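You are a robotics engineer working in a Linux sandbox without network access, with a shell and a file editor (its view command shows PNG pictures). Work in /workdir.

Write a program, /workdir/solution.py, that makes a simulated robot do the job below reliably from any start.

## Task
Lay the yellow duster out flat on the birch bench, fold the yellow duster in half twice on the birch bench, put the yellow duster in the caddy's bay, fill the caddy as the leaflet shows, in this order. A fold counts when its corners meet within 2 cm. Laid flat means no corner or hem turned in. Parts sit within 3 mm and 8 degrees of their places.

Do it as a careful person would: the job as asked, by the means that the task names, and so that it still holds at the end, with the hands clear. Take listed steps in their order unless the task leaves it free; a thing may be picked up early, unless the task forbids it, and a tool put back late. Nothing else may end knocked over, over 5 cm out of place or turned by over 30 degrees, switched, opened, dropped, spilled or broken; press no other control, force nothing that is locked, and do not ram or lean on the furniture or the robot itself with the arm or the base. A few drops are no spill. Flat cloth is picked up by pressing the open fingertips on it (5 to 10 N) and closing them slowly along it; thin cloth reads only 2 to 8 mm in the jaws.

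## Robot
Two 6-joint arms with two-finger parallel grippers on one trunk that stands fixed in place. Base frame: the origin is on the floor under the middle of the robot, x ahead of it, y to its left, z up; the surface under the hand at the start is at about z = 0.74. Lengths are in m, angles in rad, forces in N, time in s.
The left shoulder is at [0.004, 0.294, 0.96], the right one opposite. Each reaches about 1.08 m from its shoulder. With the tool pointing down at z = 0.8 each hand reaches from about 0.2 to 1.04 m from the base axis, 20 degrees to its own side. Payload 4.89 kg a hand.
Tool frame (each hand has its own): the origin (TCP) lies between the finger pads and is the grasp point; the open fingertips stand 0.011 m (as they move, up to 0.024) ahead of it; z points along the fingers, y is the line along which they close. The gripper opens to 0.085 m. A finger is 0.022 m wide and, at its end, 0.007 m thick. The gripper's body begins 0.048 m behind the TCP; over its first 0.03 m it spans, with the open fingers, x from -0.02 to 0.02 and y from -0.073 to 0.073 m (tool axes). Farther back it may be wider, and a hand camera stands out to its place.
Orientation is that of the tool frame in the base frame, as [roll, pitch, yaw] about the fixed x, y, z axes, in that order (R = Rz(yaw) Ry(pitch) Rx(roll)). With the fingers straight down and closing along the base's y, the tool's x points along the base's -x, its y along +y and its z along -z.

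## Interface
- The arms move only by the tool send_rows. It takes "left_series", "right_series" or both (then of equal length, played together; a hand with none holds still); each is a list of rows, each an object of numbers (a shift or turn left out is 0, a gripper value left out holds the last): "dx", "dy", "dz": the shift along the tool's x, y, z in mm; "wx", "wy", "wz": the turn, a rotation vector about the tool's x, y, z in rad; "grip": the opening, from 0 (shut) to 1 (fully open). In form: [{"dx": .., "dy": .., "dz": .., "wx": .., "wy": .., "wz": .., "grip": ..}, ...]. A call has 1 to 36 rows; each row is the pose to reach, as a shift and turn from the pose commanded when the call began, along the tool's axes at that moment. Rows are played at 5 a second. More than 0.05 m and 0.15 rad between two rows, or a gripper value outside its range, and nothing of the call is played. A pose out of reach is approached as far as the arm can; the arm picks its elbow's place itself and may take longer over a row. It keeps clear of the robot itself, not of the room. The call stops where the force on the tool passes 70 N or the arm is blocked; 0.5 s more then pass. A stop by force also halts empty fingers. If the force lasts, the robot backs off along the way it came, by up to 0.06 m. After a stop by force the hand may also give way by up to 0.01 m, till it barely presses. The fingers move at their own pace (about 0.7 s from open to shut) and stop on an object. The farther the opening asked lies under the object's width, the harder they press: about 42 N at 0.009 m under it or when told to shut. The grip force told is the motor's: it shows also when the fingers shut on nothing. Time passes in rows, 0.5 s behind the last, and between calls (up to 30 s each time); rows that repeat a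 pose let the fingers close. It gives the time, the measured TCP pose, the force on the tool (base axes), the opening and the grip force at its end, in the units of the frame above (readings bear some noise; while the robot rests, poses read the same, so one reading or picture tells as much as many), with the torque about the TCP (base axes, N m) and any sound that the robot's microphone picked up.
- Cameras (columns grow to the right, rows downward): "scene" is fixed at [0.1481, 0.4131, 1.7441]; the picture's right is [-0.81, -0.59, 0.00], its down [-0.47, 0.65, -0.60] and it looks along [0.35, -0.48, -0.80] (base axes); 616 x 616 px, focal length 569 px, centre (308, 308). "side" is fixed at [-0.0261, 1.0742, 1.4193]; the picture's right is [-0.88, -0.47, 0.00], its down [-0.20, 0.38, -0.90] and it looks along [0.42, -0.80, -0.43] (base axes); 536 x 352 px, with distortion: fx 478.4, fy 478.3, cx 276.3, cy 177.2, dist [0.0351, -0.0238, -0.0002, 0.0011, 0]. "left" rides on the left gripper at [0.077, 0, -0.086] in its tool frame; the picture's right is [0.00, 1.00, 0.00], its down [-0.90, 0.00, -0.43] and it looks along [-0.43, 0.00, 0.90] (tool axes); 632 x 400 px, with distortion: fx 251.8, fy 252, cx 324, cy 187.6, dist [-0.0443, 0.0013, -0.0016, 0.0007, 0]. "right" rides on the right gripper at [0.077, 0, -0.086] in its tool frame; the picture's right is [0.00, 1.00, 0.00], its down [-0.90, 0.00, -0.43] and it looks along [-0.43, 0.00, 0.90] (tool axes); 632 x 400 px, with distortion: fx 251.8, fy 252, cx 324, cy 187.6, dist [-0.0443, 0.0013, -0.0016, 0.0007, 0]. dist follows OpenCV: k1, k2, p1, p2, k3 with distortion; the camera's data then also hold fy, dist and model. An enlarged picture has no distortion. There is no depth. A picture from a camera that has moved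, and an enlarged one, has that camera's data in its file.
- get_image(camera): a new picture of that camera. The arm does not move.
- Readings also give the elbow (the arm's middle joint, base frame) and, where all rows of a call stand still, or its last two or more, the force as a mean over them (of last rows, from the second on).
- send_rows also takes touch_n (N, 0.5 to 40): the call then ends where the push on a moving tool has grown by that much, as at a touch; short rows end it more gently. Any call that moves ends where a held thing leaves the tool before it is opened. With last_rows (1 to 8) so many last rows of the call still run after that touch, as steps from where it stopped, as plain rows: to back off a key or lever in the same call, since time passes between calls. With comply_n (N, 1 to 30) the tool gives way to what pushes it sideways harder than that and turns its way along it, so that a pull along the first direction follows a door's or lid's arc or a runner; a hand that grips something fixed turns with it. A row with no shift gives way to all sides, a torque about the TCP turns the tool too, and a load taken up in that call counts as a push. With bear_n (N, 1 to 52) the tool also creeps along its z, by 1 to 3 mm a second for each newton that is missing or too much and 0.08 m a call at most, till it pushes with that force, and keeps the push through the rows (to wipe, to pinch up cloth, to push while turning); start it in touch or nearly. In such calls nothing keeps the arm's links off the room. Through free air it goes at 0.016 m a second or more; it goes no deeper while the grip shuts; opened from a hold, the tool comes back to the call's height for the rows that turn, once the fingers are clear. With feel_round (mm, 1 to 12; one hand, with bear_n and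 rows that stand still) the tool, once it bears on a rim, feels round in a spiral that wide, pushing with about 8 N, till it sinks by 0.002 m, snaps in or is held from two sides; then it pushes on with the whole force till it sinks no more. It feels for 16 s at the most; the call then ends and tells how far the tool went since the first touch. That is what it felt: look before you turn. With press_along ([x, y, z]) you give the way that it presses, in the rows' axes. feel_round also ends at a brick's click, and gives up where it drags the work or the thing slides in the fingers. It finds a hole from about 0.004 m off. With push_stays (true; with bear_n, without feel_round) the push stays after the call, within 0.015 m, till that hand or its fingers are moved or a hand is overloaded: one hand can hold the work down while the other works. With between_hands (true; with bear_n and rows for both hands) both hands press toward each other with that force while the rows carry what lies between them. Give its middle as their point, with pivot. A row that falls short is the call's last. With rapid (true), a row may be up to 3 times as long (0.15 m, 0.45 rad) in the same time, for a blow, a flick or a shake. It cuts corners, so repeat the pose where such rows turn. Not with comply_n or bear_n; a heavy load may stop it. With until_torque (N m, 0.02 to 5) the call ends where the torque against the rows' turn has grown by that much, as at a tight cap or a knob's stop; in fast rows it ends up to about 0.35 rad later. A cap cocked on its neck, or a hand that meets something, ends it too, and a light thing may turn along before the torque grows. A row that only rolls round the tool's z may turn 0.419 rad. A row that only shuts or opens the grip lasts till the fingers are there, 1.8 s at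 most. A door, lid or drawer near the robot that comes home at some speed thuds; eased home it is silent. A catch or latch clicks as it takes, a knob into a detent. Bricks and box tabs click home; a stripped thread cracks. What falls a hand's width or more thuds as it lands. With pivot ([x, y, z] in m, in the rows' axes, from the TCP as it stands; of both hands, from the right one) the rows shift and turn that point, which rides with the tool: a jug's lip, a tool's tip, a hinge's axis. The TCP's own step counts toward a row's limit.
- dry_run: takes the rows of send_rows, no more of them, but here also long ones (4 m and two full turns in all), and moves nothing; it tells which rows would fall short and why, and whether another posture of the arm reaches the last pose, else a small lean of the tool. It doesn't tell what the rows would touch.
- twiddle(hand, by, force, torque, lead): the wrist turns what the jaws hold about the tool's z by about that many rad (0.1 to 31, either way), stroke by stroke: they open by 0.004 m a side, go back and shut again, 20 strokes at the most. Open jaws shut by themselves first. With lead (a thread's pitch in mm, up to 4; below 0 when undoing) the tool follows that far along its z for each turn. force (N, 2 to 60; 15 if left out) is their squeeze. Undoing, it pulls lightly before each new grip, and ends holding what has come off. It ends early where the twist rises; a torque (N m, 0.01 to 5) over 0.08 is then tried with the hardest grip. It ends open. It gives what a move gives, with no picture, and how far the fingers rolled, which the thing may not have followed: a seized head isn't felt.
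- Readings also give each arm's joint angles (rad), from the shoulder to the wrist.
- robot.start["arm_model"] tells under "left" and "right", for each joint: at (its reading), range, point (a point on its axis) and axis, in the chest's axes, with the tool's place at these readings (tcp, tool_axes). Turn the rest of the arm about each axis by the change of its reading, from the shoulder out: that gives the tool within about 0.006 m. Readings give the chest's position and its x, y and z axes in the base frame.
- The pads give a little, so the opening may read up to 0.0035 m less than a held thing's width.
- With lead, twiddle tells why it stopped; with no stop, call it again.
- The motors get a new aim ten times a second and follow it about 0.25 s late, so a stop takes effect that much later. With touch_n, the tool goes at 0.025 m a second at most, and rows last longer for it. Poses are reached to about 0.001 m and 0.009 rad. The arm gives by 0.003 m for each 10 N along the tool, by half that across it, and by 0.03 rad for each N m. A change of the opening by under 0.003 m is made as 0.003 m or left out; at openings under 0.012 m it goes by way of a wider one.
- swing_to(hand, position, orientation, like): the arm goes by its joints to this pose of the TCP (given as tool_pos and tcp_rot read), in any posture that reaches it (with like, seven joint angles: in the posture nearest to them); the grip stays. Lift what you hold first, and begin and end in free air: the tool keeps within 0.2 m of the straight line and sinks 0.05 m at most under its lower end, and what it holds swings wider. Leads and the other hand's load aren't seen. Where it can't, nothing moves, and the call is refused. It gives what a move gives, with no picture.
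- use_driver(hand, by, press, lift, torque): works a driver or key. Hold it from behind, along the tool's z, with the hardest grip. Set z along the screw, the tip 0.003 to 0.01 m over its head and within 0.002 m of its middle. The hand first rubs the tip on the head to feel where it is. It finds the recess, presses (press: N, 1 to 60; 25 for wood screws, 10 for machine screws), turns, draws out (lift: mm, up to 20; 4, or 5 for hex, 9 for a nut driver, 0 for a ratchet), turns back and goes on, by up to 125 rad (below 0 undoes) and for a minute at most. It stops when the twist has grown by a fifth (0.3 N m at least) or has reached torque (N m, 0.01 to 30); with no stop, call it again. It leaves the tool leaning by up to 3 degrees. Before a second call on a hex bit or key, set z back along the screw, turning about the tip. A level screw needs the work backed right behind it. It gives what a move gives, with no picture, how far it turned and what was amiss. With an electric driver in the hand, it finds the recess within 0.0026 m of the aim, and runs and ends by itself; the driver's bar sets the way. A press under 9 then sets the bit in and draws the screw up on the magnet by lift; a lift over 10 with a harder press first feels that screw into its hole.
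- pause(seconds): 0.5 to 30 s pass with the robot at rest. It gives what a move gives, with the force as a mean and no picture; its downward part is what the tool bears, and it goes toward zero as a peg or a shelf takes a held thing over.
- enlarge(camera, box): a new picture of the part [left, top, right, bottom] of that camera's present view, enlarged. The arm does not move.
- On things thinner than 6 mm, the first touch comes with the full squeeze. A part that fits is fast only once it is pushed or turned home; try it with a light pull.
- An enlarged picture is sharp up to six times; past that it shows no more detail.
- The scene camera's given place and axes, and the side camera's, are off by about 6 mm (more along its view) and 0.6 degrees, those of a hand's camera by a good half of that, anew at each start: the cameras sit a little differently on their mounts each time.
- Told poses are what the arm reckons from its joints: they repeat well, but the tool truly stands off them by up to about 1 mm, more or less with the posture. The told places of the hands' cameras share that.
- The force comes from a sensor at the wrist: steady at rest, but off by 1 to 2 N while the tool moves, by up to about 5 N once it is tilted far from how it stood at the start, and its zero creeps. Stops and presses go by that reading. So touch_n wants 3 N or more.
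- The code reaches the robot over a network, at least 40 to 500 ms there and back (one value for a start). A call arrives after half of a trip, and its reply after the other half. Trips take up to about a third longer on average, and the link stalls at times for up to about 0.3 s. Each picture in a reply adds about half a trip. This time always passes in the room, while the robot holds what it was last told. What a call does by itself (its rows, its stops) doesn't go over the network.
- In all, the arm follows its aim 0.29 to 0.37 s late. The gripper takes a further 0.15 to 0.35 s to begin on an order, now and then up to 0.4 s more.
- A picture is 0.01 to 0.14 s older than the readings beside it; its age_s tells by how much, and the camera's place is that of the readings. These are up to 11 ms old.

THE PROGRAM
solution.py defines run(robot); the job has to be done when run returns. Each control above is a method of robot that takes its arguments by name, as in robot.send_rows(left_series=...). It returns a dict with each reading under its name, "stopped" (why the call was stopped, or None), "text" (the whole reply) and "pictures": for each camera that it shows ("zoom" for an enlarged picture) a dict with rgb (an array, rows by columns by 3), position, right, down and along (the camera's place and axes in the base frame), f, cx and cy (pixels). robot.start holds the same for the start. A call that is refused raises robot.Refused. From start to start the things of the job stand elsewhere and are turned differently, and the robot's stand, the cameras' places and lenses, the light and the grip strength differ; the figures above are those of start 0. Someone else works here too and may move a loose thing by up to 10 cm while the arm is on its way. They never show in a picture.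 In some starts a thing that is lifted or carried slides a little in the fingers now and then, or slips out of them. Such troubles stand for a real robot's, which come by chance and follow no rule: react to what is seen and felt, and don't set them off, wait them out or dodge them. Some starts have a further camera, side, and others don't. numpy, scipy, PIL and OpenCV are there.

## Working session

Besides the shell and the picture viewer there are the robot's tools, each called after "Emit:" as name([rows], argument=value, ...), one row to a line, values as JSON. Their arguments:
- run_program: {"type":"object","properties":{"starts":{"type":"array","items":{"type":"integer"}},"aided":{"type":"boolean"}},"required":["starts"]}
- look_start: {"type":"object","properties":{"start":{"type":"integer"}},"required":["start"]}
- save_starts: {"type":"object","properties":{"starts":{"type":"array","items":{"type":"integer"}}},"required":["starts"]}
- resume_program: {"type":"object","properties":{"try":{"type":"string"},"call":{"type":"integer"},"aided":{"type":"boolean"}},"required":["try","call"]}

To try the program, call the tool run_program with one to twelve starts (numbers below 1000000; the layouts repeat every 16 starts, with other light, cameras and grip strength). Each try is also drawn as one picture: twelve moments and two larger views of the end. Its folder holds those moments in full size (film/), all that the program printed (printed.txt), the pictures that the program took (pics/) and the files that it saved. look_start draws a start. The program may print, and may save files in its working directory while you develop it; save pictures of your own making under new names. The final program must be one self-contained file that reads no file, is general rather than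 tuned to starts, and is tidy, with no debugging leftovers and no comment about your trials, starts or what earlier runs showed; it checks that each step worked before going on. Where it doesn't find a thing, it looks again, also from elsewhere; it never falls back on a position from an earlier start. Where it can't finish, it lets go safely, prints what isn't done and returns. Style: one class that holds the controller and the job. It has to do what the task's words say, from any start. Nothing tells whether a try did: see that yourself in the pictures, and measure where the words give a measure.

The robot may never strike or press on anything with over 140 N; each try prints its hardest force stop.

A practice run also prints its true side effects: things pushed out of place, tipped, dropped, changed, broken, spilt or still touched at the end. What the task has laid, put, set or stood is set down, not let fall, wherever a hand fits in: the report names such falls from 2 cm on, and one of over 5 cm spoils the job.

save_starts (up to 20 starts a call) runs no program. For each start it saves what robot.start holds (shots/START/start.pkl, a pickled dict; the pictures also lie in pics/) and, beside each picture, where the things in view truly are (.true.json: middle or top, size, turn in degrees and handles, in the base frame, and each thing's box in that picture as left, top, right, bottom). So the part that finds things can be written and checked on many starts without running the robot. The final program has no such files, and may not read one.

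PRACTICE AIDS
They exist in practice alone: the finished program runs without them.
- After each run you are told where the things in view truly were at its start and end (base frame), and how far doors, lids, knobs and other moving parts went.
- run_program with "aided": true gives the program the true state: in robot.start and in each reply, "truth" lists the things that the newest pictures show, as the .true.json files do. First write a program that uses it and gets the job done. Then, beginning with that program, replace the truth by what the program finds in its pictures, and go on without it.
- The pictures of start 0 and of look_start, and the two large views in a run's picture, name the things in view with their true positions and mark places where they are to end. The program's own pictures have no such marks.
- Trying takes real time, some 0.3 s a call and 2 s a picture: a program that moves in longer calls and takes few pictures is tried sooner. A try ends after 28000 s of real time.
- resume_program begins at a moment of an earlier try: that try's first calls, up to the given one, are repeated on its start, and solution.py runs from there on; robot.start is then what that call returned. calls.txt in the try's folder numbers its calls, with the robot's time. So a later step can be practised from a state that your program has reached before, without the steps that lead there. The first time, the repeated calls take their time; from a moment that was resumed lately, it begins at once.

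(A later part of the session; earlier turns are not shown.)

View /workdir/v/a.png

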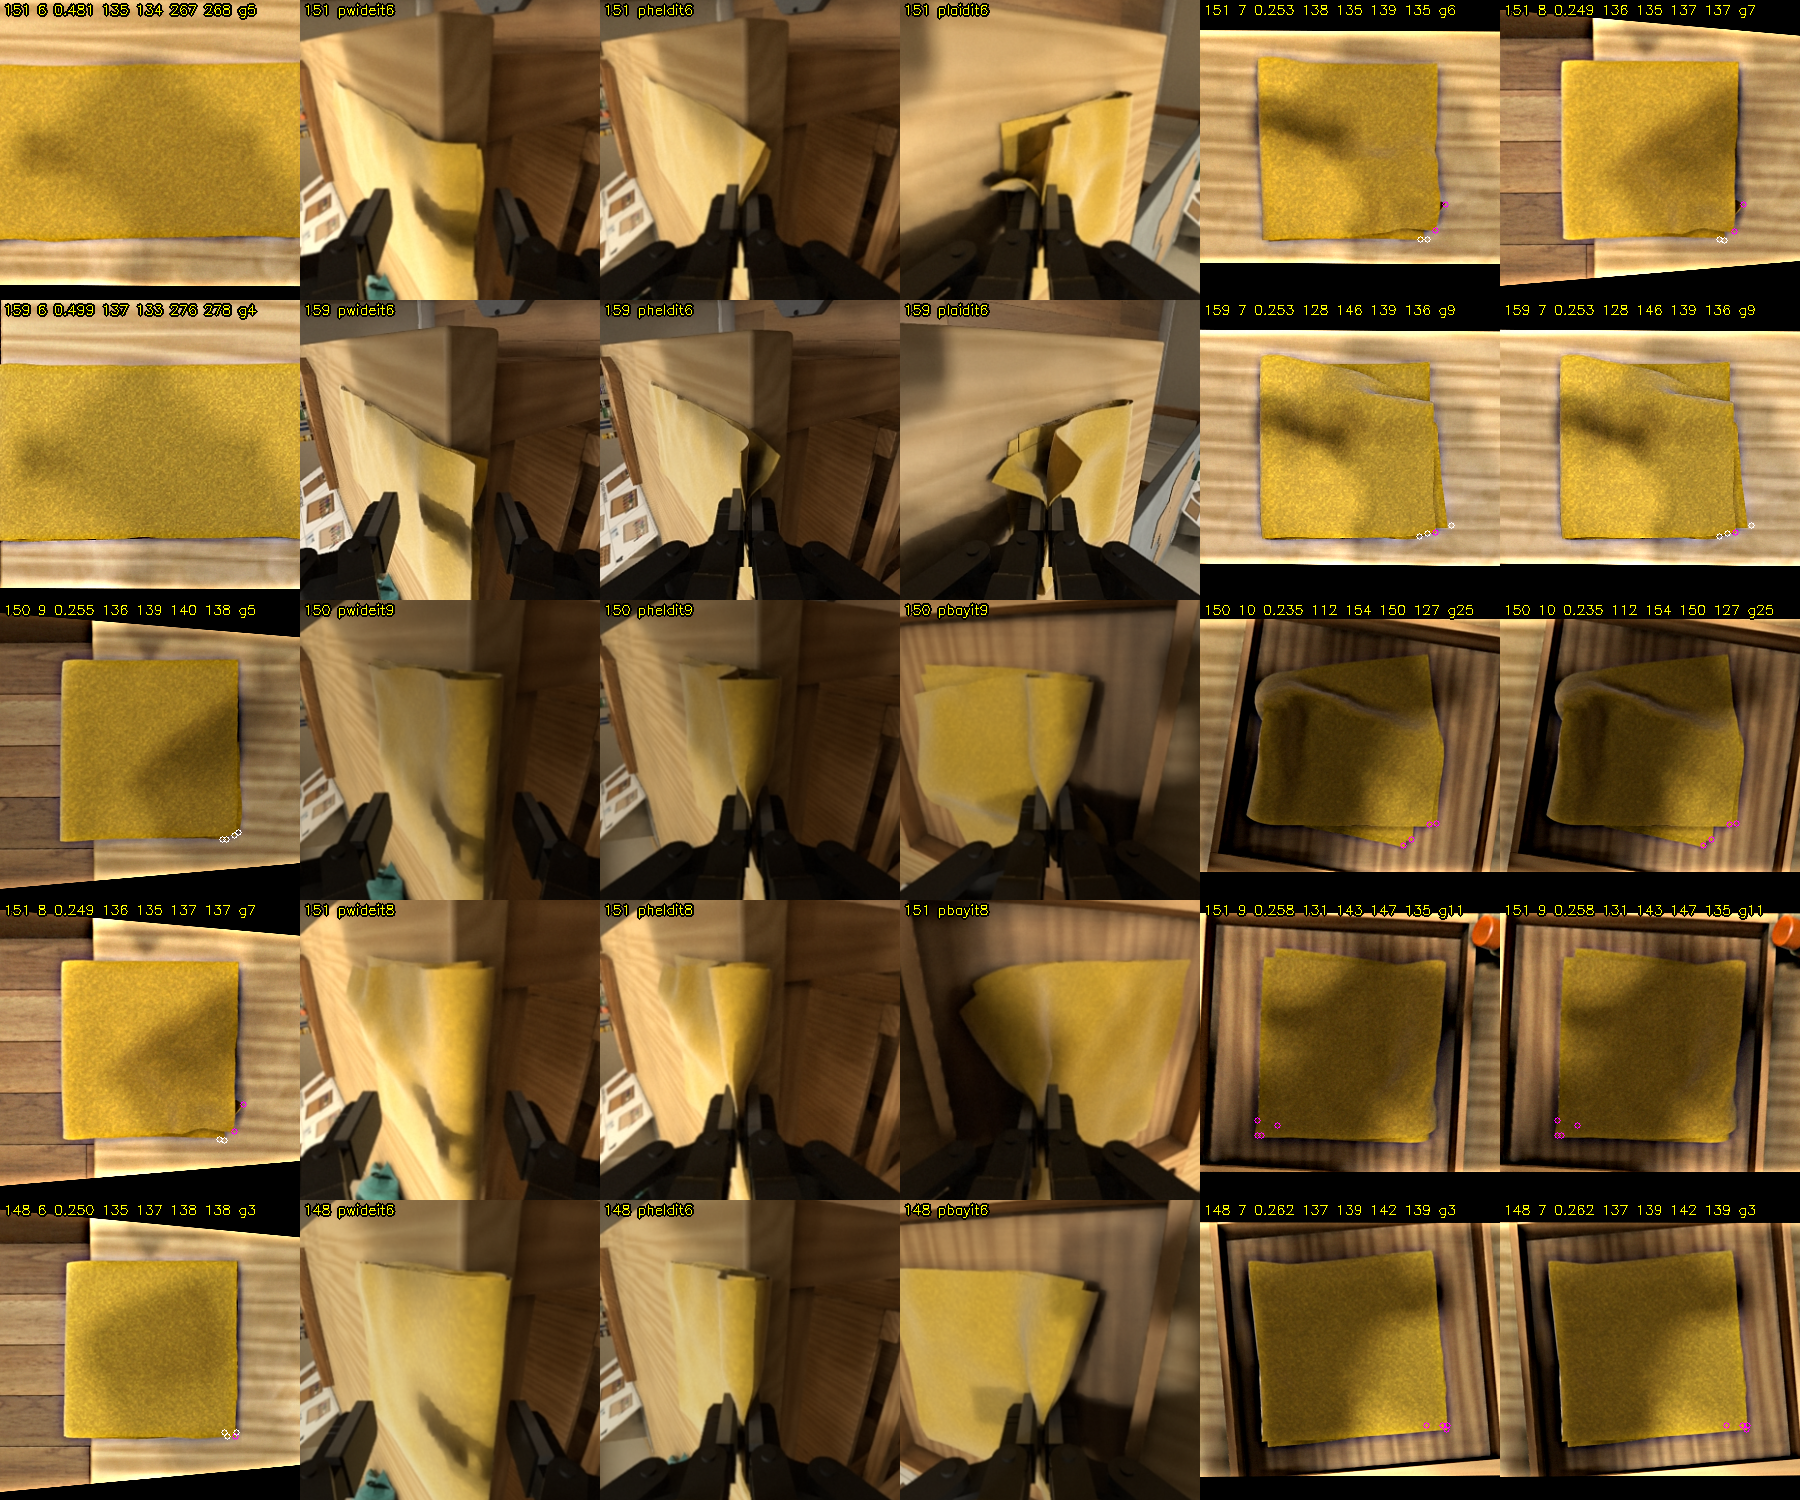

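```bash
cd /workdir/dev; wc -l src/*; cat build.sh; grep -n "# dev" src/* | head -60
```

```text
    25 src/00_head.py
   159 src/10_geom.py
    65 src/20_cam.py
    92 src/25_paint.py
    65 src/27_room.py
   108 src/30_caddy.py
   120 src/35_duster.py
   167 src/40_parts.py
   167 src/50_ctl.py
   219 src/55_room.py
   544 src/60_cloth.py
   283 src/70_fill.py
    42 src/80_job.py
     4 src/90_run.py
  2060 total
#!/bin/bash
# usage: build.sh [experiment.py]
cd /workdir/dev
if [ -n "$1" ]; then cat $(ls src/[0-8]*.py) devlib.py "$@" > ../solution.py; else cat src/*.py | grep -v '  # dev$' > ../solution.py; fi
cat $(ls src/[0-8]*.py) > lib.py
python3 -m py_compile ../solution.py && echo built $(wc -l < ../solution.py) lines $(date +%T)
src/35_duster.py:27:DEBUG = {}  # dev
src/35_duster.py:57:    DEBUG.update(cells=grid[mask], heights=heights[mask])  # dev
src/55_room.py:91:        text = self.robot.dry_run(**self.series(rows))["text"]  # dev
src/55_room.py:92:        if "fall short" in text: self.log('DRY', text[:200])  # dev
src/55_room.py:93:        return "fall short" not in text  # dev
src/55_room.py:113:            self.log('OFF', self.off_by(goals))  # dev
src/55_room.py:214:                self.log('cal', hand, caddy, mount, miss, [len(s[1]) for s in sightings])  # dev
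src/60_cloth.py:149:            first = [self.width(hand) for hand in hands]  # dev
src/60_cloth.py:151:            self.log('zero', list(self.zero.values()))  # dev
src/60_cloth.py:152:            self.log('pinched', first, [self.width(hand) for hand in hands], None, hands)  # dev
src/60_cloth.py:172:            self.log('stretch', plan.gap, max(gaps), length(self.tips("left") - self.tips("right")))  # dev
src/60_cloth.py:180:        self.note(pinches=plan.pinches, **getattr(plan, 'notes', {}))  # dev
src/60_cloth.py:181:        self.log('plan', 'cost', plan.cost, 'splay', plan.splays, 'first', plan.first, plan.end, 'course', plan.courses.index(plan.course), 'F' if plan.folding else 'r' if len(hands) == 1 else 'X' if plan.cost > 5 else 'E')  # dev
src/60_cloth.py:267:        best = sense * self.V.get('turn', 0) * (duster.share > HALF_OPEN)  # dev
src/60_cloth.py:282:            self.log('hem', least_gap, duster.outline[[first, last]].round(3).tolist(), plan and plan.cost)  # dev
src/60_cloth.py:284:                plan.notes = dict(hem=[(duster.outline[first],), (duster.outline[last],)])  # dev
src/60_cloth.py:319:        self.log('slid', self.zero['left'], self.force('left'))  # dev
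src/60_cloth.py:334:                self.log('plan', shift, 'D' if len(runs) > 2 else 'H')  # dev
src/60_cloth.py:337:        self.log('plan', toward, 'd0' if len(runs) > 2 else 'h0')  # dev
src/60_cloth.py:357:        self.log('tug', reach, len(plans))  # dev
src/60_cloth.py:382:        if not plan: self.log('TROUBLE no fold plan')  # dev
src/60_cloth.py:392:        self.log('plan', missing, 's')  # dev
src/60_cloth.py:410:        self.peek('wide')  # dev
src/60_cloth.py:412:        self.log('pinched', [self.width('left')] * 2)  # dev
src/60_cloth.py:413:        self.peek('held')  # dev
src/60_cloth.py:431:        self.log('plan', 'G')  # dev
src/60_cloth.py:439:        self.peek('laid')  # dev
src/60_cloth.py:457:                self.log('bay', _, poses[-1], len(ways))  # dev
src/60_cloth.py:463:        self.log('plan', 'B')  # dev
src/60_cloth.py:472:            self.log('TROUBLE caddy unseen')  # dev
src/60_cloth.py:481:        self.peek('bay')  # dev
src/60_cloth.py:525:                self.tag = 'it%d' % (ROUNDS - rounds_left)  # dev
src/60_cloth.py:528:                if self.shape_log(duster, steps): break  # dev
src/60_cloth.py:539:                self.log('TROUBLE', trouble)  # dev
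src/70_fill.py:35:                part.fit = fit  # dev
src/70_fill.py:53:            self.parts_log(number)  # dev
src/70_fill.py:162:            self.st("right", "gripped")  # dev
src/70_fill.py:166:        self.st("right", "missed")  # dev
src/70_fill.py:180:        self.st("right", "set down")  # dev
src/70_fill.py:192:                    self.log("turn up", upright, pose, goal)  # dev
src/70_fill.py:219:            self.log("hover", rise, sighting and sighting[1], self.caddy)  # dev
src/70_fill.py:227:        self.st("right", "over")  # dev
src/70_fill.py:229:        self.st("right", "in %s" % ((self.measured("right") - goal)[:3] * 1000))  # dev
src/70_fill.py:233:                self.st("right", "felt %s %s" % (options, (self.measured("right") - goal)[:3] * 1000))  # dev
src/70_fill.py:249:            self.log("TROUBLE caddy unseen")  # dev
src/70_fill.py:251:        self.log("sockets", np.array([colour_fits(views, p.kind, [p.paint], p.foot[None], UP[None], 0.022)[0, 0] for p in self.parts if p.seated]).round(2))  # dev
src/70_fill.py:270:                self.part_log(part, found)  # dev
src/70_fill.py:280:                self.log("TROUBLE", trouble)  # dev
src/80_job.py:8:        self.log('surveyed')  # dev
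src/80_job.py:10:        self.log('RESULT', self.steps)  # dev
src/80_job.py:11:        if self.V.get('fill', 1e9) < wall(): return  # dev
src/80_job.py:16:                self.tag = part.paint  # dev
src/80_job.py:18:        self.tag = 'end'  # dev
src/80_job.py:20:        self.log('end', ' | '.join(self.ptext(p) for p in self.parts))  # dev
src/80_job.py:38:                self.log('TROUBLE stop', trouble)  # dev
src/80_job.py:41:        self.log('RESULT', undone)  # dev
```

```bash
cd /workdir/dev; cat src/60_cloth.py
```

```text
    # ------------------------------------------------------------ carrying cloth by pinches

    @staticmethod
    def hands_at(plan, stations):
        """The poses of a plan's hands at stations.

        A station is the place between their fingertips, the heading and length of their line, and their lean backward.
        """
        return {hand: np.array([tip_pose((*((x, y) + side * gap / 2 * way(line)), z), line + plan.twists[hand],
                                         -side * plan.splays[hand] * way(line) - (tilt, 0), 0)
                                for x, y, z, line, gap, tilt in stations])
                for hand, side in zip(HANDS, (1, -1)) if hand in plan.pinches}

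    @staticmethod
    def laying(plan, gap):
        """The stations of a plan's course, each given by how far it is before and above the end, and by its lean."""
        return [(*(plan.end + (-back, 0, up)), plan.line, gap, tilt) for back, up, tilt in plan.course]

    def pinch_choices(self, hand, holds):
        """Places, poses and costs of the ways in which a hand can pinch at one of these holds (place, yaw, cost)."""
        choices = [(at_height(place, BAY_FLOOR if self.in_bay(place) else BENCH), yaw + turn, cost + abs(lean), lean)
                   for place, yaw, cost in holds for turn in (0, np.pi) for lean in (0, -0.25, 0.25, -0.45, 0.45, -0.6, 0.6, -0.75, 0.75)]
        poses = self.unwound(hand, [tip_pose(place + at_height(0.006 * np.sign(lean) * way(yaw), 0.005 + 0.011 * abs(np.sin(lean))),
                                             yaw, lean * way(yaw), PINCH) for place, yaw, _, lean in choices])
        clear = np.minimum(self.clearance(hand, poses, PINCH), self.clearance(hand, raised(poses, 0.06), PINCH)) > 0.004
        cramped = np.maximum(0.41 - length((poses[:, :3] - 0.242 * axes_of(poses)[:, :, 2] - self.shoulder[hand])[:, :2]), 0)
        places, _, costs, _ = map(np.array, zip(*choices))
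        return places[clear], poses[clear], (costs + 15 * cramped)[clear]

    def two_hand_plans(self, holds, ends, folding=False):
        """Ways for the two hands to take cloth by two holds to one of the ends, with their costs.

        An end is the place between the hands, the heading from the first hold to the second, some courses and a cost.
        While their fingers close, the hands draw nearer so as not to tug at each other's cloth.
        """
        for order in ((0, 1), (1, 0)):
            places, poses, costs = zip(*(self.pinch_choices(hand, holds[number]) for hand, number in zip(HANDS, order)))
            if not all(map(len, poses)):
                continue
            between = None
            for end, line, courses, cost in ends:
                line = line + np.pi * order[1]
                turn = wrap(line - heading(places[0][0] - places[1][0]))
                if abs(turn) > 2.1 or np.sin(line) < -0.4:
                    continue
                between = self.apart(*poses, PINCH, crosswise=True) if between is None else between
                left, right = (np.where(np.abs(poses[k][:, 3] + turn - self.pan(hand, end)) < 2.8, costs[k], np.inf)
                               for k, hand in enumerate(HANDS))
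                total = left[:, None] + right + 0.2 * abs(turn) + np.where(between > 0.008, -8 * np.minimum(between, 0.04), np.inf)
                for i, j in zip(*np.unravel_index(np.argsort(total, axis=None)[:8], total.shape)):
                    pinches, pair = {"left": poses[0][i], "right": poses[1][j]}, np.array([places[0][i], places[1][j]])
                    closing = at_height(across(way([pose[3] for pose in pinches.values()])), 0)
                    nearer = np.clip(length(pair[0] - pair[1]) / 2 - 0.04, 0, PINCH / 2)
                    shifts = nearer * closing * np.sum(closing * unit(pair[::-1] - pair), 1, keepdims=True)
                    span = np.subtract(*(pair + shifts))
                    yield SimpleNamespace(pinches=pinches, shifts=dict(zip(HANDS, shifts)), middle=(pair + shifts).mean(0),
                                          first=heading(span), line=heading(span) + wrap(line - heading(span)), gap=length(span),
                                          end=end, courses=courses, folding=folding, cost=cost + total[i, j])

    def one_hand_plans(self, holds, end, turn, course):
        """Ways for the left hand to take cloth by a hold along a course to an end, turning it on the way."""
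        for place, pose, cost in zip(*self.pinch_choices("left", holds)):
            if abs(pose[3] + turn - self.pan("left", end)) < 2.8:
                yield SimpleNamespace(pinches={"left": pose}, shifts={"left": np.zeros(3)}, middle=place, first=0, line=turn, gap=0,
                                      end=end, courses=[course], folding=False, cost=cost + 0.1 * abs(pose[3]))

    def best_plan(self, plans):
        """The cheapest of these plans for which there is a clear way, or None."""
        clear = (plan for plan in sorted(plans, key=lambda plan: plan.cost)[:60] if plan.cost < np.inf and self.plan_way(plan))
        for plan in itertools.islice(clear, 6):
            ways = {hand: np.vstack([pinch, raised(pinch, -0.01), plan.ways[hand]]) for hand, pinch in plan.pinches.items()}
            if self.within_reach(ways, PINCH):
                return plan
        return None

    @staticmethod
    def spreading(plan):
        """How the hands shift while their fingers open on the cloth: if these open along their line, the inner ones draw it taut."""
        shifts = {}
        for hand, side in zip(plan.pinches, (1, -1) if len(plan.pinches) == 2 else (0,)):
            closing, share = across(way(plan.line + plan.twists[hand])), -np.sin(plan.twists[hand])
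            shifts[hand] = (PINCH / 2 + 0.008) * at_height(side * share * closing, abs(share) * np.sin(plan.splays[hand]))
        return shifts

    def room_to_lay(self, plan, gap):
        """Whether the hands have room to lay the cloth with this gap between them, and to let it go."""
        ways = self.hands_at(plan, self.laying(plan, gap))
        opened = {hand: raised(ways[hand][-1], 1, shift - 0.005 * UP) for hand, shift in self.spreading(plan).items()}
        return self.leeway(ways, 0.02).min() > 0.006 and (plan.folding or self.leeway(opened, PINCH + 0.01).min() > 0.004)

    def lifts(self, plan):
        """Ways from a plan's pinches to the top of its course: straight up at first, or aslant, or aslant and still leaning."""
        top = self.laying(plan, plan.gap)[0]
        lags = np.linspace(1, 0, 2 + int(abs(plan.line - plan.first) / 0.35))
        stops = self.hands_at(plan, np.linspace((*plan.middle[:2], min(top[2], BENCH + 0.2), plan.first, plan.gap, 0), top, len(lags)))
        for skip, leaning in ((0, 0), (1, 0), (1, 1)):
            lift = {}
            for hand, pinch in plan.pinches.items():
                poses = [tip_pose(backed(pose, -tip_reach(0))[:3], pose[3], (pose + leaning * lag * (pinch - pose))[4:], 0)
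                         for pose, lag in zip(stops[hand], lags)]
                lift[hand] = np.array([raised(pinch, 1, plan.shifts[hand] + 0.03 * UP), *poses[skip:]])
            yield lift

    def layings(self, plan):
        """Give a plan one course after the other for which there is room, the hands leaning apart as little as they must."""
        for plan.course in plan.courses:
            lay, free = self.laying(plan, plan.gap), {hand: [] for hand in plan.pinches}
            for splay in (0, 0.25, 0.5, 0.7) if plan.gap else (0,):
                plan.splays = dict.fromkeys(HANDS, splay)
                for hand, poses in self.hands_at(plan, lay).items():
                    free[hand] += [splay] * int(self.clearance(hand, poses, 0.02).min() > 0.006)
            for splays in sorted(itertools.product(*free.values()), key=sum):
                plan.splays = dict(zip(free, splays))
                if self.room_to_lay(plan, plan.gap):
                    yield self.hands_at(plan, lay[1:])

    def plan_way(self, plan):
        """Complete a plan with a course, and the hands' way from the pinches to that; tells whether one is clear."""
        plan.twists = {hand: pose[3] - plan.first for hand, pose in plan.pinches.items()}
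        for lay in itertools.islice(self.layings(plan), 6):
            for plan.lift in self.lifts(plan):
                plan.ways = {hand: np.vstack([poses, lay[hand]]) for hand, poses in plan.lift.items()}
                rows = self.rows_through(plan.ways, 0.24, {hand: poses[0] for hand, poses in plan.ways.items()})
                close = 0 < plan.gap < WIDE and self.apart(rows["left"], rows["right"], 0.012).min() < 0.01
                if self.leeway(rows, 0.012).min() > 0.004 and not close:
                    return True
        return False

    def stroke(self, shifts, openings, force=0, wait=3):
        """Shift the hands while the fingers go from one opening to another, pressing with this force."""
        progress = np.array([0] * wait + [*np.linspace(0, 1, max(round(np.ptp(openings) / 0.005) + 1, 9)), 1, 1])
        rows = {hand: [raised(self.aim[hand], share, shift) for share in [0, *progress[:-1]]] for hand, shift in shifts.items()}
        return self.play(rows, np.interp(progress, (0, 1), openings), **({"bear_n": force} if force else {}))

    def holding(self, hands):
        return [hand for hand in hands if self.width(hand) > 0.0005]

    def pinch(self, plan):
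        """Press the open fingertips on the cloth, close them along it and lift it a little; tells whether all hands hold some.

        A pinch that stays wide has caught a bridge of cloth, which is apt to slip; it is made anew.
        """
        hands = list(plan.pinches)
        self.travel({hand: raised(pose, 0.05) for hand, pose in plan.pinches.items()}, PINCH)
        for slide, force, last in ((0, 7, plan.folding), (0.004, 9, False), (-0.003, 6, True)):
            self.lead({hand: raised(plan.pinches[hand], -slide, unit(plan.shifts[hand])) for hand in hands}, 0.08)
            self.stroke({hand: plan.shifts[hand] for hand in hands}, (PINCH, 0), force, 6)
            first = [self.width(hand) for hand in hands]  # dev
            self.lead({hand: [raised(self.aim[hand], rise) for rise in (0.012, 0.025, 0.025)] for hand in hands}, 0.03)
            self.log('zero', list(self.zero.values()))  # dev
            self.log('pinched', first, [self.width(hand) for hand in hands], None, hands)  # dev
            hands = [hand for hand in hands if not 0.0012 < self.width(hand) < (0.016 if last else 0.0065)]
            if not hands:
                return True
            hands = list(plan.pinches) if last else hands
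            self.lead({hand: raised(self.aim[hand], -0.023) for hand in hands}, 0.06)
            self.let_go({hand: -plan.shifts[hand] for hand in hands}, 0.07 if last else 0.01)
            if last:
                return False

    def let_go(self, shifts, rise=0.07):
        """Spread the pinched cloth flat under the fingertips, and lift the hands off it."""
        self.stroke(shifts, (0, PINCH + 0.01), 6)
        self.lead({hand: raised(self.aim[hand], rise) for hand in shifts}, 0.1)

    def stretch(self, plan):
        """Draw the hanging cloth taut between the hands."""
        gaps = [gap for gap in np.arange(plan.gap, min(plan.gap + 0.25, 1.3 * DUSTER), 0.01) if self.room_to_lay(plan, gap)]
        if len(gaps) > 1:
            self.move(self.hands_at(plan, self.laying(plan, max(gaps))[:1]), 0.012, touch_n=3)
            self.log('stretch', plan.gap, max(gaps), length(self.tips("left") - self.tips("right")))  # dev
            taut = max(length(self.tips("left") - self.tips("right")) - 0.006, plan.gap)
            plan.gap = next((gap for gap in np.linspace(taut, plan.gap, 4) if self.reaches(self.hands_at(plan, self.laying(plan, gap)))), plan.gap)
            self.lead(self.hands_at(plan, self.laying(plan, plan.gap)[:1]), 0.05)

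    def carry(self, plan):
        """Pinch the cloth, lift it, lay it down and let it go; tells whether the hands got hold of it."""
        hands = list(plan.pinches)
        self.note(pinches=plan.pinches, **getattr(plan, 'notes', {}))  # dev
        self.log('plan', 'cost', plan.cost, 'splay', plan.splays, 'first', plan.first, plan.end, 'course', plan.courses.index(plan.course), 'F' if plan.folding else 'r' if len(hands) == 1 else 'X' if plan.cost > 5 else 'E')  # dev
        if not self.pinch(plan):
            return False
        self.lead(plan.lift, 0.14)
        if len(self.holding(hands)) == 2 and not plan.folding:
            self.stretch(plan)
        stations = self.laying(plan, plan.gap)[1:]
        self.lead(self.hands_at(plan, stations if self.holding(hands) == hands else stations[-2:]), 0.12)
        self.duster = plan.end[:2] - (0.4 * min(plan.course[0][1], DUSTER), 0)
        if plan.folding:
            self.set_grip(hands, [0.016] * 3)
            self.lead({hand: backed(self.aim[hand], 0.05) for hand in hands}, 0.06)
        else:
            self.let_go(self.spreading(plan))
        return True

    def leave_cloth(self):
        """After a mishap, lay what the hands hold on the free part of the bench, and lift them clear."""
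        self.aim = {hand: self.measured(hand) for hand in HANDS}
        hands = [hand for hand in HANDS if self.opening[hand] == 0]
        if hands:
            middle = np.mean([self.tips(hand) for hand in hands], 0)
            end = np.array([self.corner[0] + 0.28, self.lane(0.3, DUSTER), BENCH + 0.02])
            stops = [middle + (0.03, 0, 0.04), at_height(middle + (0.06, 0, 0), BENCH + 0.3), end + (-0.15, 0, 0.28), end]
            starts = dict(self.aim)
            for stop in stops:
                self.move({hand: raised(starts[hand], 1, stop - middle) for hand in hands}, 0.12, **({"touch_n": 8} if stop is end else {}))
            self.set_grip(hands, [0.03] * 3)
            self.duster = end[:2] - (0.08, 0)
        self.move({hand: raised(self.aim[hand], np.clip(BENCH + 0.15 - self.aim[hand][2], 0, 1)) for hand in HANDS}, 0.1)

    # ------------------------------------------------------------ laying the duster flat

    def see_duster(self):
        """Find the duster, look at it from four sides and trace it; the caddy is sighted on the way."""
        for near in (self.duster, *(self.corner + offset for offset in ((0.22, 0.9), (0.22, 0.45), (0.45, 0.9)))):
            self.face("left", at_height(near, BENCH), 0.46)
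            grid = plan_grid(near - 0.32, near + 0.32, 0.002)
            cells = grid[largest_patch(ndimage.binary_closing(duster_cover(self.look("left"), grid, BENCH) > 0.4, iterations=2))]
            if len(cells) > 1500:
                break
        else:
            raise RuntimeError("the duster isn't to be seen")
        if near[1] < self.caddy[1] + 0.4:
            self.sight_caddy(self.look("left", box_round(on_caddy(self.caddy, DOT_PLACES.mean(0)), (0.15, 0.15, 0))))
        low, high = cells.min(0) - 0.015, cells.max(0) + 0.015
        self.duster = (low + high) / 2
< truncated lines 228-296 >
...rn plan
        raise RuntimeError("the duster lies where no hand can take it")

    def spread(self, duster, deeper):
        """Lay the duster down anew, if it is mostly open by a whole hem; for that, it may be fetched to where the hands have room."""
        plan = None
        if duster.share > MOSTLY_OPEN:
            plan = self.hem_plan(duster, deeper, WIDE)
            home = (self.corner[0] + 0.16, self.lane(0.3, DUSTER + 0.02)) - duster.corners.mean(0)
            if not plan and length(home) > 0.04 and self.drag(duster, home, length(home) * np.array([1, 0.7])):
                duster = self.see_duster()
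                plan = self.hem_plan(duster, deeper, WIDE)
        return self.carry(plan or self.hem_plan(duster, deeper, 0) or self.corner_plan(duster, deeper))

    @staticmethod
    def sliding(place, yaw, shift, turn=0):
        """The first and the last pose of open fingertips that slide cloth along the bench."""
        return np.array([tip_pose(at_height(place + share * shift, BENCH + 0.008), yaw + share * turn, (0, 0), OPEN) for share in (0, 1)])

    def slide(self, start, end):
        self.travel({"left": raised(start, 0.04)}, OPEN)
        self.lead({"left": start}, 0.08)
        self.play({"left": [start] * 6 + [*self.rows_through({"left": end}, 0.09)["left"], end, end]}, bear_n=5.5)
        self.log('slid', self.zero['left'], self.force('left'))  # dev
        self.lead({"left": raised(self.aim["left"], 0.06)}, 0.12)
        self.duster = self.duster + end[:2] - start[:2]

    def drag(self, duster, toward, runs):
        """Slide the open duster by its leading hem about this way, as far as there is room for; tells whether there is any."""
        following = np.roll(duster.corners, -1, 0)
        outwards = across(unit(duster.corners - following))
        side = np.argmax(outwards @ toward)
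        place = (duster.corners[side] + following[side]) / 2 - 0.018 * outwards[side]
        for run, turn in sorted(itertools.product(runs, np.arange(-3, 4) * 0.15), key=lambda pair: -pair[0] * np.cos(1.5 * pair[1])):
            shift = run * way(heading(toward) + turn)
            outline, poses = duster.outline + shift, self.sliding(place, heading(outwards[side]), shift)
            room = np.min([self.flat_gap(outline), outline[:, 0] - self.corner[0], -0.04 - self.beyond_end(outline)])
            if room > -0.003 and self.leeway({"left": poses}, OPEN).min() > 0.006 and self.within_reach({"left": poses}, OPEN):
                self.log('plan', shift, 'D' if len(runs) > 2 else 'H')  # dev
                self.slide(*poses)
                return True
        self.log('plan', toward, 'd0' if len(runs) > 2 else 'h0')  # dev
        return False

    def unroll(self, duster):
        """Slide the open duster away from a hem that is turned under, which rolls that out; tells whether that is done."""
        pull = np.mean(duster.curled[:, None] * way(corner_angles(duster.outline)[1]), 0)
        return duster.share > MOSTLY_OPEN and length(pull) > 0.065 and self.drag(duster, pull, (0.11, 0.09, 0.075, 0.06))

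    def tug(self, first, second, inward, reach):
        """Press the fingertips on the cloth next to two places, and draw each away from the other."""
        along = unit(second - first)
        holds = [[(place + depth * inward + side * (0.01 + PINCH / 2) * along, heading(across(along)), depth) for depth in (1, 2.2)]
                 for place, side in ((first, 1), (second, -1))]
        plans = [plan for plan in self.two_hand_plans(holds, [(first, heading(along), None, 0)]) if plan.cost < np.inf]
        if plans:
            plan = min(plans, key=lambda plan: plan.cost)
            self.travel({hand: raised(pose, 0.03) for hand, pose in plan.pinches.items()}, PINCH)
            self.lead(plan.pinches, 0.08)
            self.stroke({hand: -reach * unit(shift) for hand, shift in plan.shifts.items()}, (PINCH, PINCH), 6, 5)
            self.lead({hand: raised(self.aim[hand], 0.04) for hand in HANDS}, 0.1)
        self.log('tug', reach, len(plans))  # dev

    def smooth(self, duster):
        """Press the corners of the open duster flat, and draw its near and its far hem taut."""
        for first, second in duster.corners[np.argsort(duster.corners[:, 0])].reshape(2, 2, 2):
            self.tug(first, second, 0.012 * unit(2 * duster.corners.mean(0) - first - second), 0.016)

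    def square(self, duster):
        """Draw the open duster out along its shorter diagonal, for the corners of a rhombus wouldn't meet."""
        first, second = duster.tips[int(duster.skew > 0)::2]
        self.tug(first + 0.008 * unit(second - first), second + 0.008 * unit(first - second), 0, abs(duster.skew) / 4 + 0.001)

    # ------------------------------------------------------------ folding the duster and putting it away

    def fold_once(self, duster, deeper):
        """Halve the open duster: pinch it at the ends of the fold, lift it and lay it down with its hems toward the robot.

        Where the hands have no room for that, it is laid out anew.
        """
        middles = (duster.corners + np.roll(duster.corners, 1, 0)) / 2
        ends, plans = self.over_edge(DUSTER / 2 + 0.01, 0, 0.6, 0.012)[:8], []
        for line in (middles[::2], middles[1::2]):
            holds = [[(place + (0.017 + deeper) * unit(other - place), heading(other - place), 0)] for place, other in (line, line[::-1])]
            plans += self.two_hand_plans(holds, ends, folding=True)
        plan = self.best_plan(plans)
        if not plan: self.log('TROUBLE no fold plan')  # dev
        return self.carry(plan) if plan else self.spread(duster, deeper)

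    def beyond_end(self, places):
        return places[..., 1] - self.corner[1] - BENCH_SIZE[1]

    def slide_out(self, corners, outward, missing):
        """Slide the folded duster till it overhangs the bench's left end; the fingers draw it, for it would buckle if they pushed."""
        place = corners[:2].mean(0) - (OVERHANG + 0.024) * outward if missing > 0 else corners[2:].mean(0) + 0.024 * outward
        aside = self.corner[0] + 0.115 - place[0]
        self.log('plan', missing, 's')  # dev
        if missing > 0.04:
            shift, turn = (aside, -0.022 - self.beyond_end(place)), wrap(np.pi / 2 - heading(outward))
        else:
            shift, turn = (aside * (abs(aside) > 0.03), missing + 0.004 * np.sign(missing)), 0
        self.slide(*self.sliding(place, heading(outward), np.array(shift), turn))

    def take_edge(self, place, outward, thickness):
        """Take the overhanging cloth by its faces, next to a place of its edge; tells whether the hand holds all its layers.

        The cloth droops, so the lower finger comes up from beside the bench.
        """
        lean, opening, yaw = 1.0, 0.047 + thickness, heading(outward) - np.pi / 2
        tip = at_height(place - (self.beyond_end(place) - HANDHOLD) * outward, BENCH + 0.006)
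        lower = tip + at_height(-0.002 * outward, -0.035)
        wide = tip_pose(lower + opening / 2 * at_height(-np.cos(lean) * outward, np.sin(lean)), yaw, -lean * outward, opening)
        self.travel({"left": backed(wide, 0.04)}, opening)
        self.lead({"left": wide}, 0.06)
        self.peek('wide')  # dev
        self.stroke({"left": (tip_pose(tip, yaw, -lean * outward, 0) - wide)[:3]}, (opening, 0), wait=1)
        self.log('pinched', [self.width('left')] * 2)  # dev
        self.peek('held')  # dev
        if self.width("left") < thickness / 6:
            self.leave_edge()
            return False
        return True

    def leave_edge(self):
        """Open the leaning hand's upper finger, and draw the lower one out from under the cloth."""
        closing = axes_of(self.aim["left"])[:, 1]
        self.stroke({"left": 0.005 * np.sign(closing[2]) * closing}, (0, 0.016), wait=0)
        clear = backed(self.aim["left"], 0.035)
        self.lead({"left": [clear, raised(clear, 0.04)]}, 0.06)

    def fold_again(self, corners, outward, hold):
        """Take the halved duster's overhanging end, next to its loose corners, and turn it over onto the other end.

        The hand comes down from the far side, which draws that end taut.
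        """
        self.log('plan', 'G')  # dev
        if not self.take_edge(hold, outward, 0.007):
            return False
        start, far = self.tips("left"), at_height(-across(outward), 0)
        goal = at_height(corners[2] + hold - corners[1] + ((hold - start[:2]) @ outward + 0.01) * outward, BENCH + 0.012)
        self.lead({"left": [tip_pose(start + (goal - start) * (1 - np.cos(angle)) / 2 + 0.088 * np.sin(angle) * UP
                                     + np.interp(angle, (0.9, 2, 2.5, np.pi), (0, 0.018, 0.018, 0)) * far, self.aim["left"][3],
                                     np.interp(angle, (0.45, 2.7), (-1.0, 0.9)) * outward, 0) for angle in np.linspace(0, np.pi, 13)[1:]]}, 0.09)
        self.peek('laid')  # dev
        self.leave_edge()
        self.duster = corners[2:].mean(0) + DUSTER / 4 * outward
        return True

    def way_into_bay(self):
        """The best poses by which the left hand draws the hanging duster over the bay's rim and lays it in the bay."""
        hang, bay, ways = DUSTER / 2 - OVERHANG + HANDHOLD, on_caddy(self.caddy, BAY_MIDDLE)[:2], []
        for drag, side, tilt, up in itertools.product(self.caddy[2] + np.arange(4) * np.pi / 2, (-1, 1), (0.6, 0.45, 0.3), (0.012, 0.018)):
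            course = ((0.19, hang + 0.05, 0), (0.12, hang, tilt / 3), (0.06, 0.07, tilt), (0.02, 0.02 + up, tilt), (0, up, tilt))
            poses = self.unwound("left", [tip_pose(at_height(bay + (hang - DUSTER / 4 - 0.006 - back) * way(drag), BAY_FLOOR + height),
                                                   drag + side * np.pi / 2, -lean * way(drag), 0) for back, height, lean in course])
            tail = bay + turned(plan_grid((-0.16, -0.08), (-0.09, 0.081), 0.02).reshape(-1, 2), drag)
            room = self.room_gap(at_height(tail, BENCH + 0.065)).min()
            if min(self.leeway({"left": poses}, 0.02).min(), room - 0.006) > 0.004:
                ways.append((50 * up - tilt + 0.05 * side + 0.1 * abs(poses[0][3]) - 20 * min(room, 0.03), poses))
        for _, poses in sorted(ways, key=lambda choice: choice[0]):
            if self.within_reach({"left": poses}, 0.02):
                self.log('bay', _, poses[-1], len(ways))  # dev
                return poses
        raise RuntimeError("the hand has no room to put the duster in the bay")

    def stow(self, corners, outward, hold):
        """Take the folded duster by its overhanging fold, and lay it in the bay."""
        self.log('plan', 'B')  # dev
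        if not self.take_edge(hold, outward, 0.018):
            return False
        self.lead({"left": [tip_pose(self.tips("left") + at_height(-back * outward, up), self.aim["left"][3], -lean * outward, 0)
                            for back, up, lean in ((0, 0.04, 0.9), (0.03, 0.12, 0.3), (0.05, 0.22, 0))]}, 0.12)
        self.duster = corners.mean(0)
        dots = on_caddy(self.caddy, DOT_PLACES.mean(0))
        self.face("left", dots + (0, 0.16, 0), 0.44)
        if not self.sight_caddy(self.look("left", box_round(dots, (0.15, 0.15, 0)))):
            self.log('TROUBLE caddy unseen')  # dev
            self.find_caddy("right")
            self.travel({"right": self.parked("right")})
        if not self.holding(["left"]):
            self.set_grip(["left"], [PINCH])
            return False
        poses = self.way_into_bay()
        self.travel({"left": raised(poses[0], 0.06)})
        self.lead({"left": poses}, 0.1)
        self.peek('bay')  # dev
        self.leave_edge()
        self.duster = on_caddy(self.caddy, BAY_MIDDLE)[:2]
        return True

    def shows(self, duster, steps):
        """Whether the duster looks as it should after so many of its steps: laid flat, folded, folded again, put in the bay."""
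        if not steps:
            return True
        shares, short, long, gap = LOOKS[steps - 1]
        pairs = zip((duster.share, duster.sides[0], duster.sides[1]), (shares, short, long))
        droop = 0.04 * (steps > 1 and self.beyond_end(duster.corners).max() > 0)
        return (all(low - droop < np.min(values) and np.max(values) < high for values, (low, high) in pairs)
                and duster.gap < gap + droop and all(self.in_bay(corner) == (steps == 4) for corner in duster.tips))

    def flatten(self, duster, flat, strokes):
        """Do the next thing that helps the open duster to lie flat and square; gives the new count of such strokes, or 0 if nothing helps."""
        if not flat and strokes < 1 and self.unroll(duster):
            return 1
        if strokes < 2 and duster.share > 0.925 and duster.gap < 0.02:
            self.smooth(duster)
            return 2
        if flat and strokes < 4 and abs(duster.skew) > 0.0065:
            self.square(duster)
            return strokes + 1
        return 0

    def handle_folded(self, duster, folds, strokes):
        """Slide the folded duster to where the hand can take it, or else take it to its next step; gives the new count of slides."""
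        corners, outward = from_left(duster.corners, DUSTER / folds)
        hold = corners[1] - INSETS[folds - 1] * across(outward)
        missing = OVERHANG - self.beyond_end(hold)
        if abs(missing) > (0.007 if strokes < 3 else 0.01) or (strokes < 3 and not 0 < corners[1, 0] - self.corner[0] < 0.1):
            self.slide_out(corners, outward, missing)
            return strokes + 1
        (self.fold_again if folds == 1 else self.stow)(corners, outward, hold)
        return 0

    def do_duster(self):
        """Lay the duster flat, fold it twice and put it in the bay, anew where a step turns out badly; tells how many steps are done."""
        steps = strokes = misses = 0
        deadline = time.monotonic() + PATIENCE
        for rounds_left in range(ROUNDS, -1, -1):
            try:
                self.tag = 'it%d' % (ROUNDS - rounds_left)  # dev
                duster = self.see_duster()
                steps = next(number for number in (steps + 1, steps, 0) if self.shows(duster, number))
                if self.shape_log(duster, steps): break  # dev
                if steps == 4 or not rounds_left or time.monotonic() > deadline:
                    break
                if steps >= 2 and strokes < 7:
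                    strokes = self.handle_folded(duster, steps - 1, strokes)
                elif steps < 2 and (strokes := self.flatten(duster, steps == 1, strokes)):
                    steps = 0
                else:
                    steps, strokes = int(steps == 1), 0
                    misses = 0 if (self.fold_once if steps else self.spread)(duster, 0.006 * (misses % 3)) else misses + 1
            except RuntimeError as trouble:
                self.log('TROUBLE', trouble)  # dev
                self.leave_cloth()
                misses += 1
                if misses > 12:
                    raise
        return steps
```

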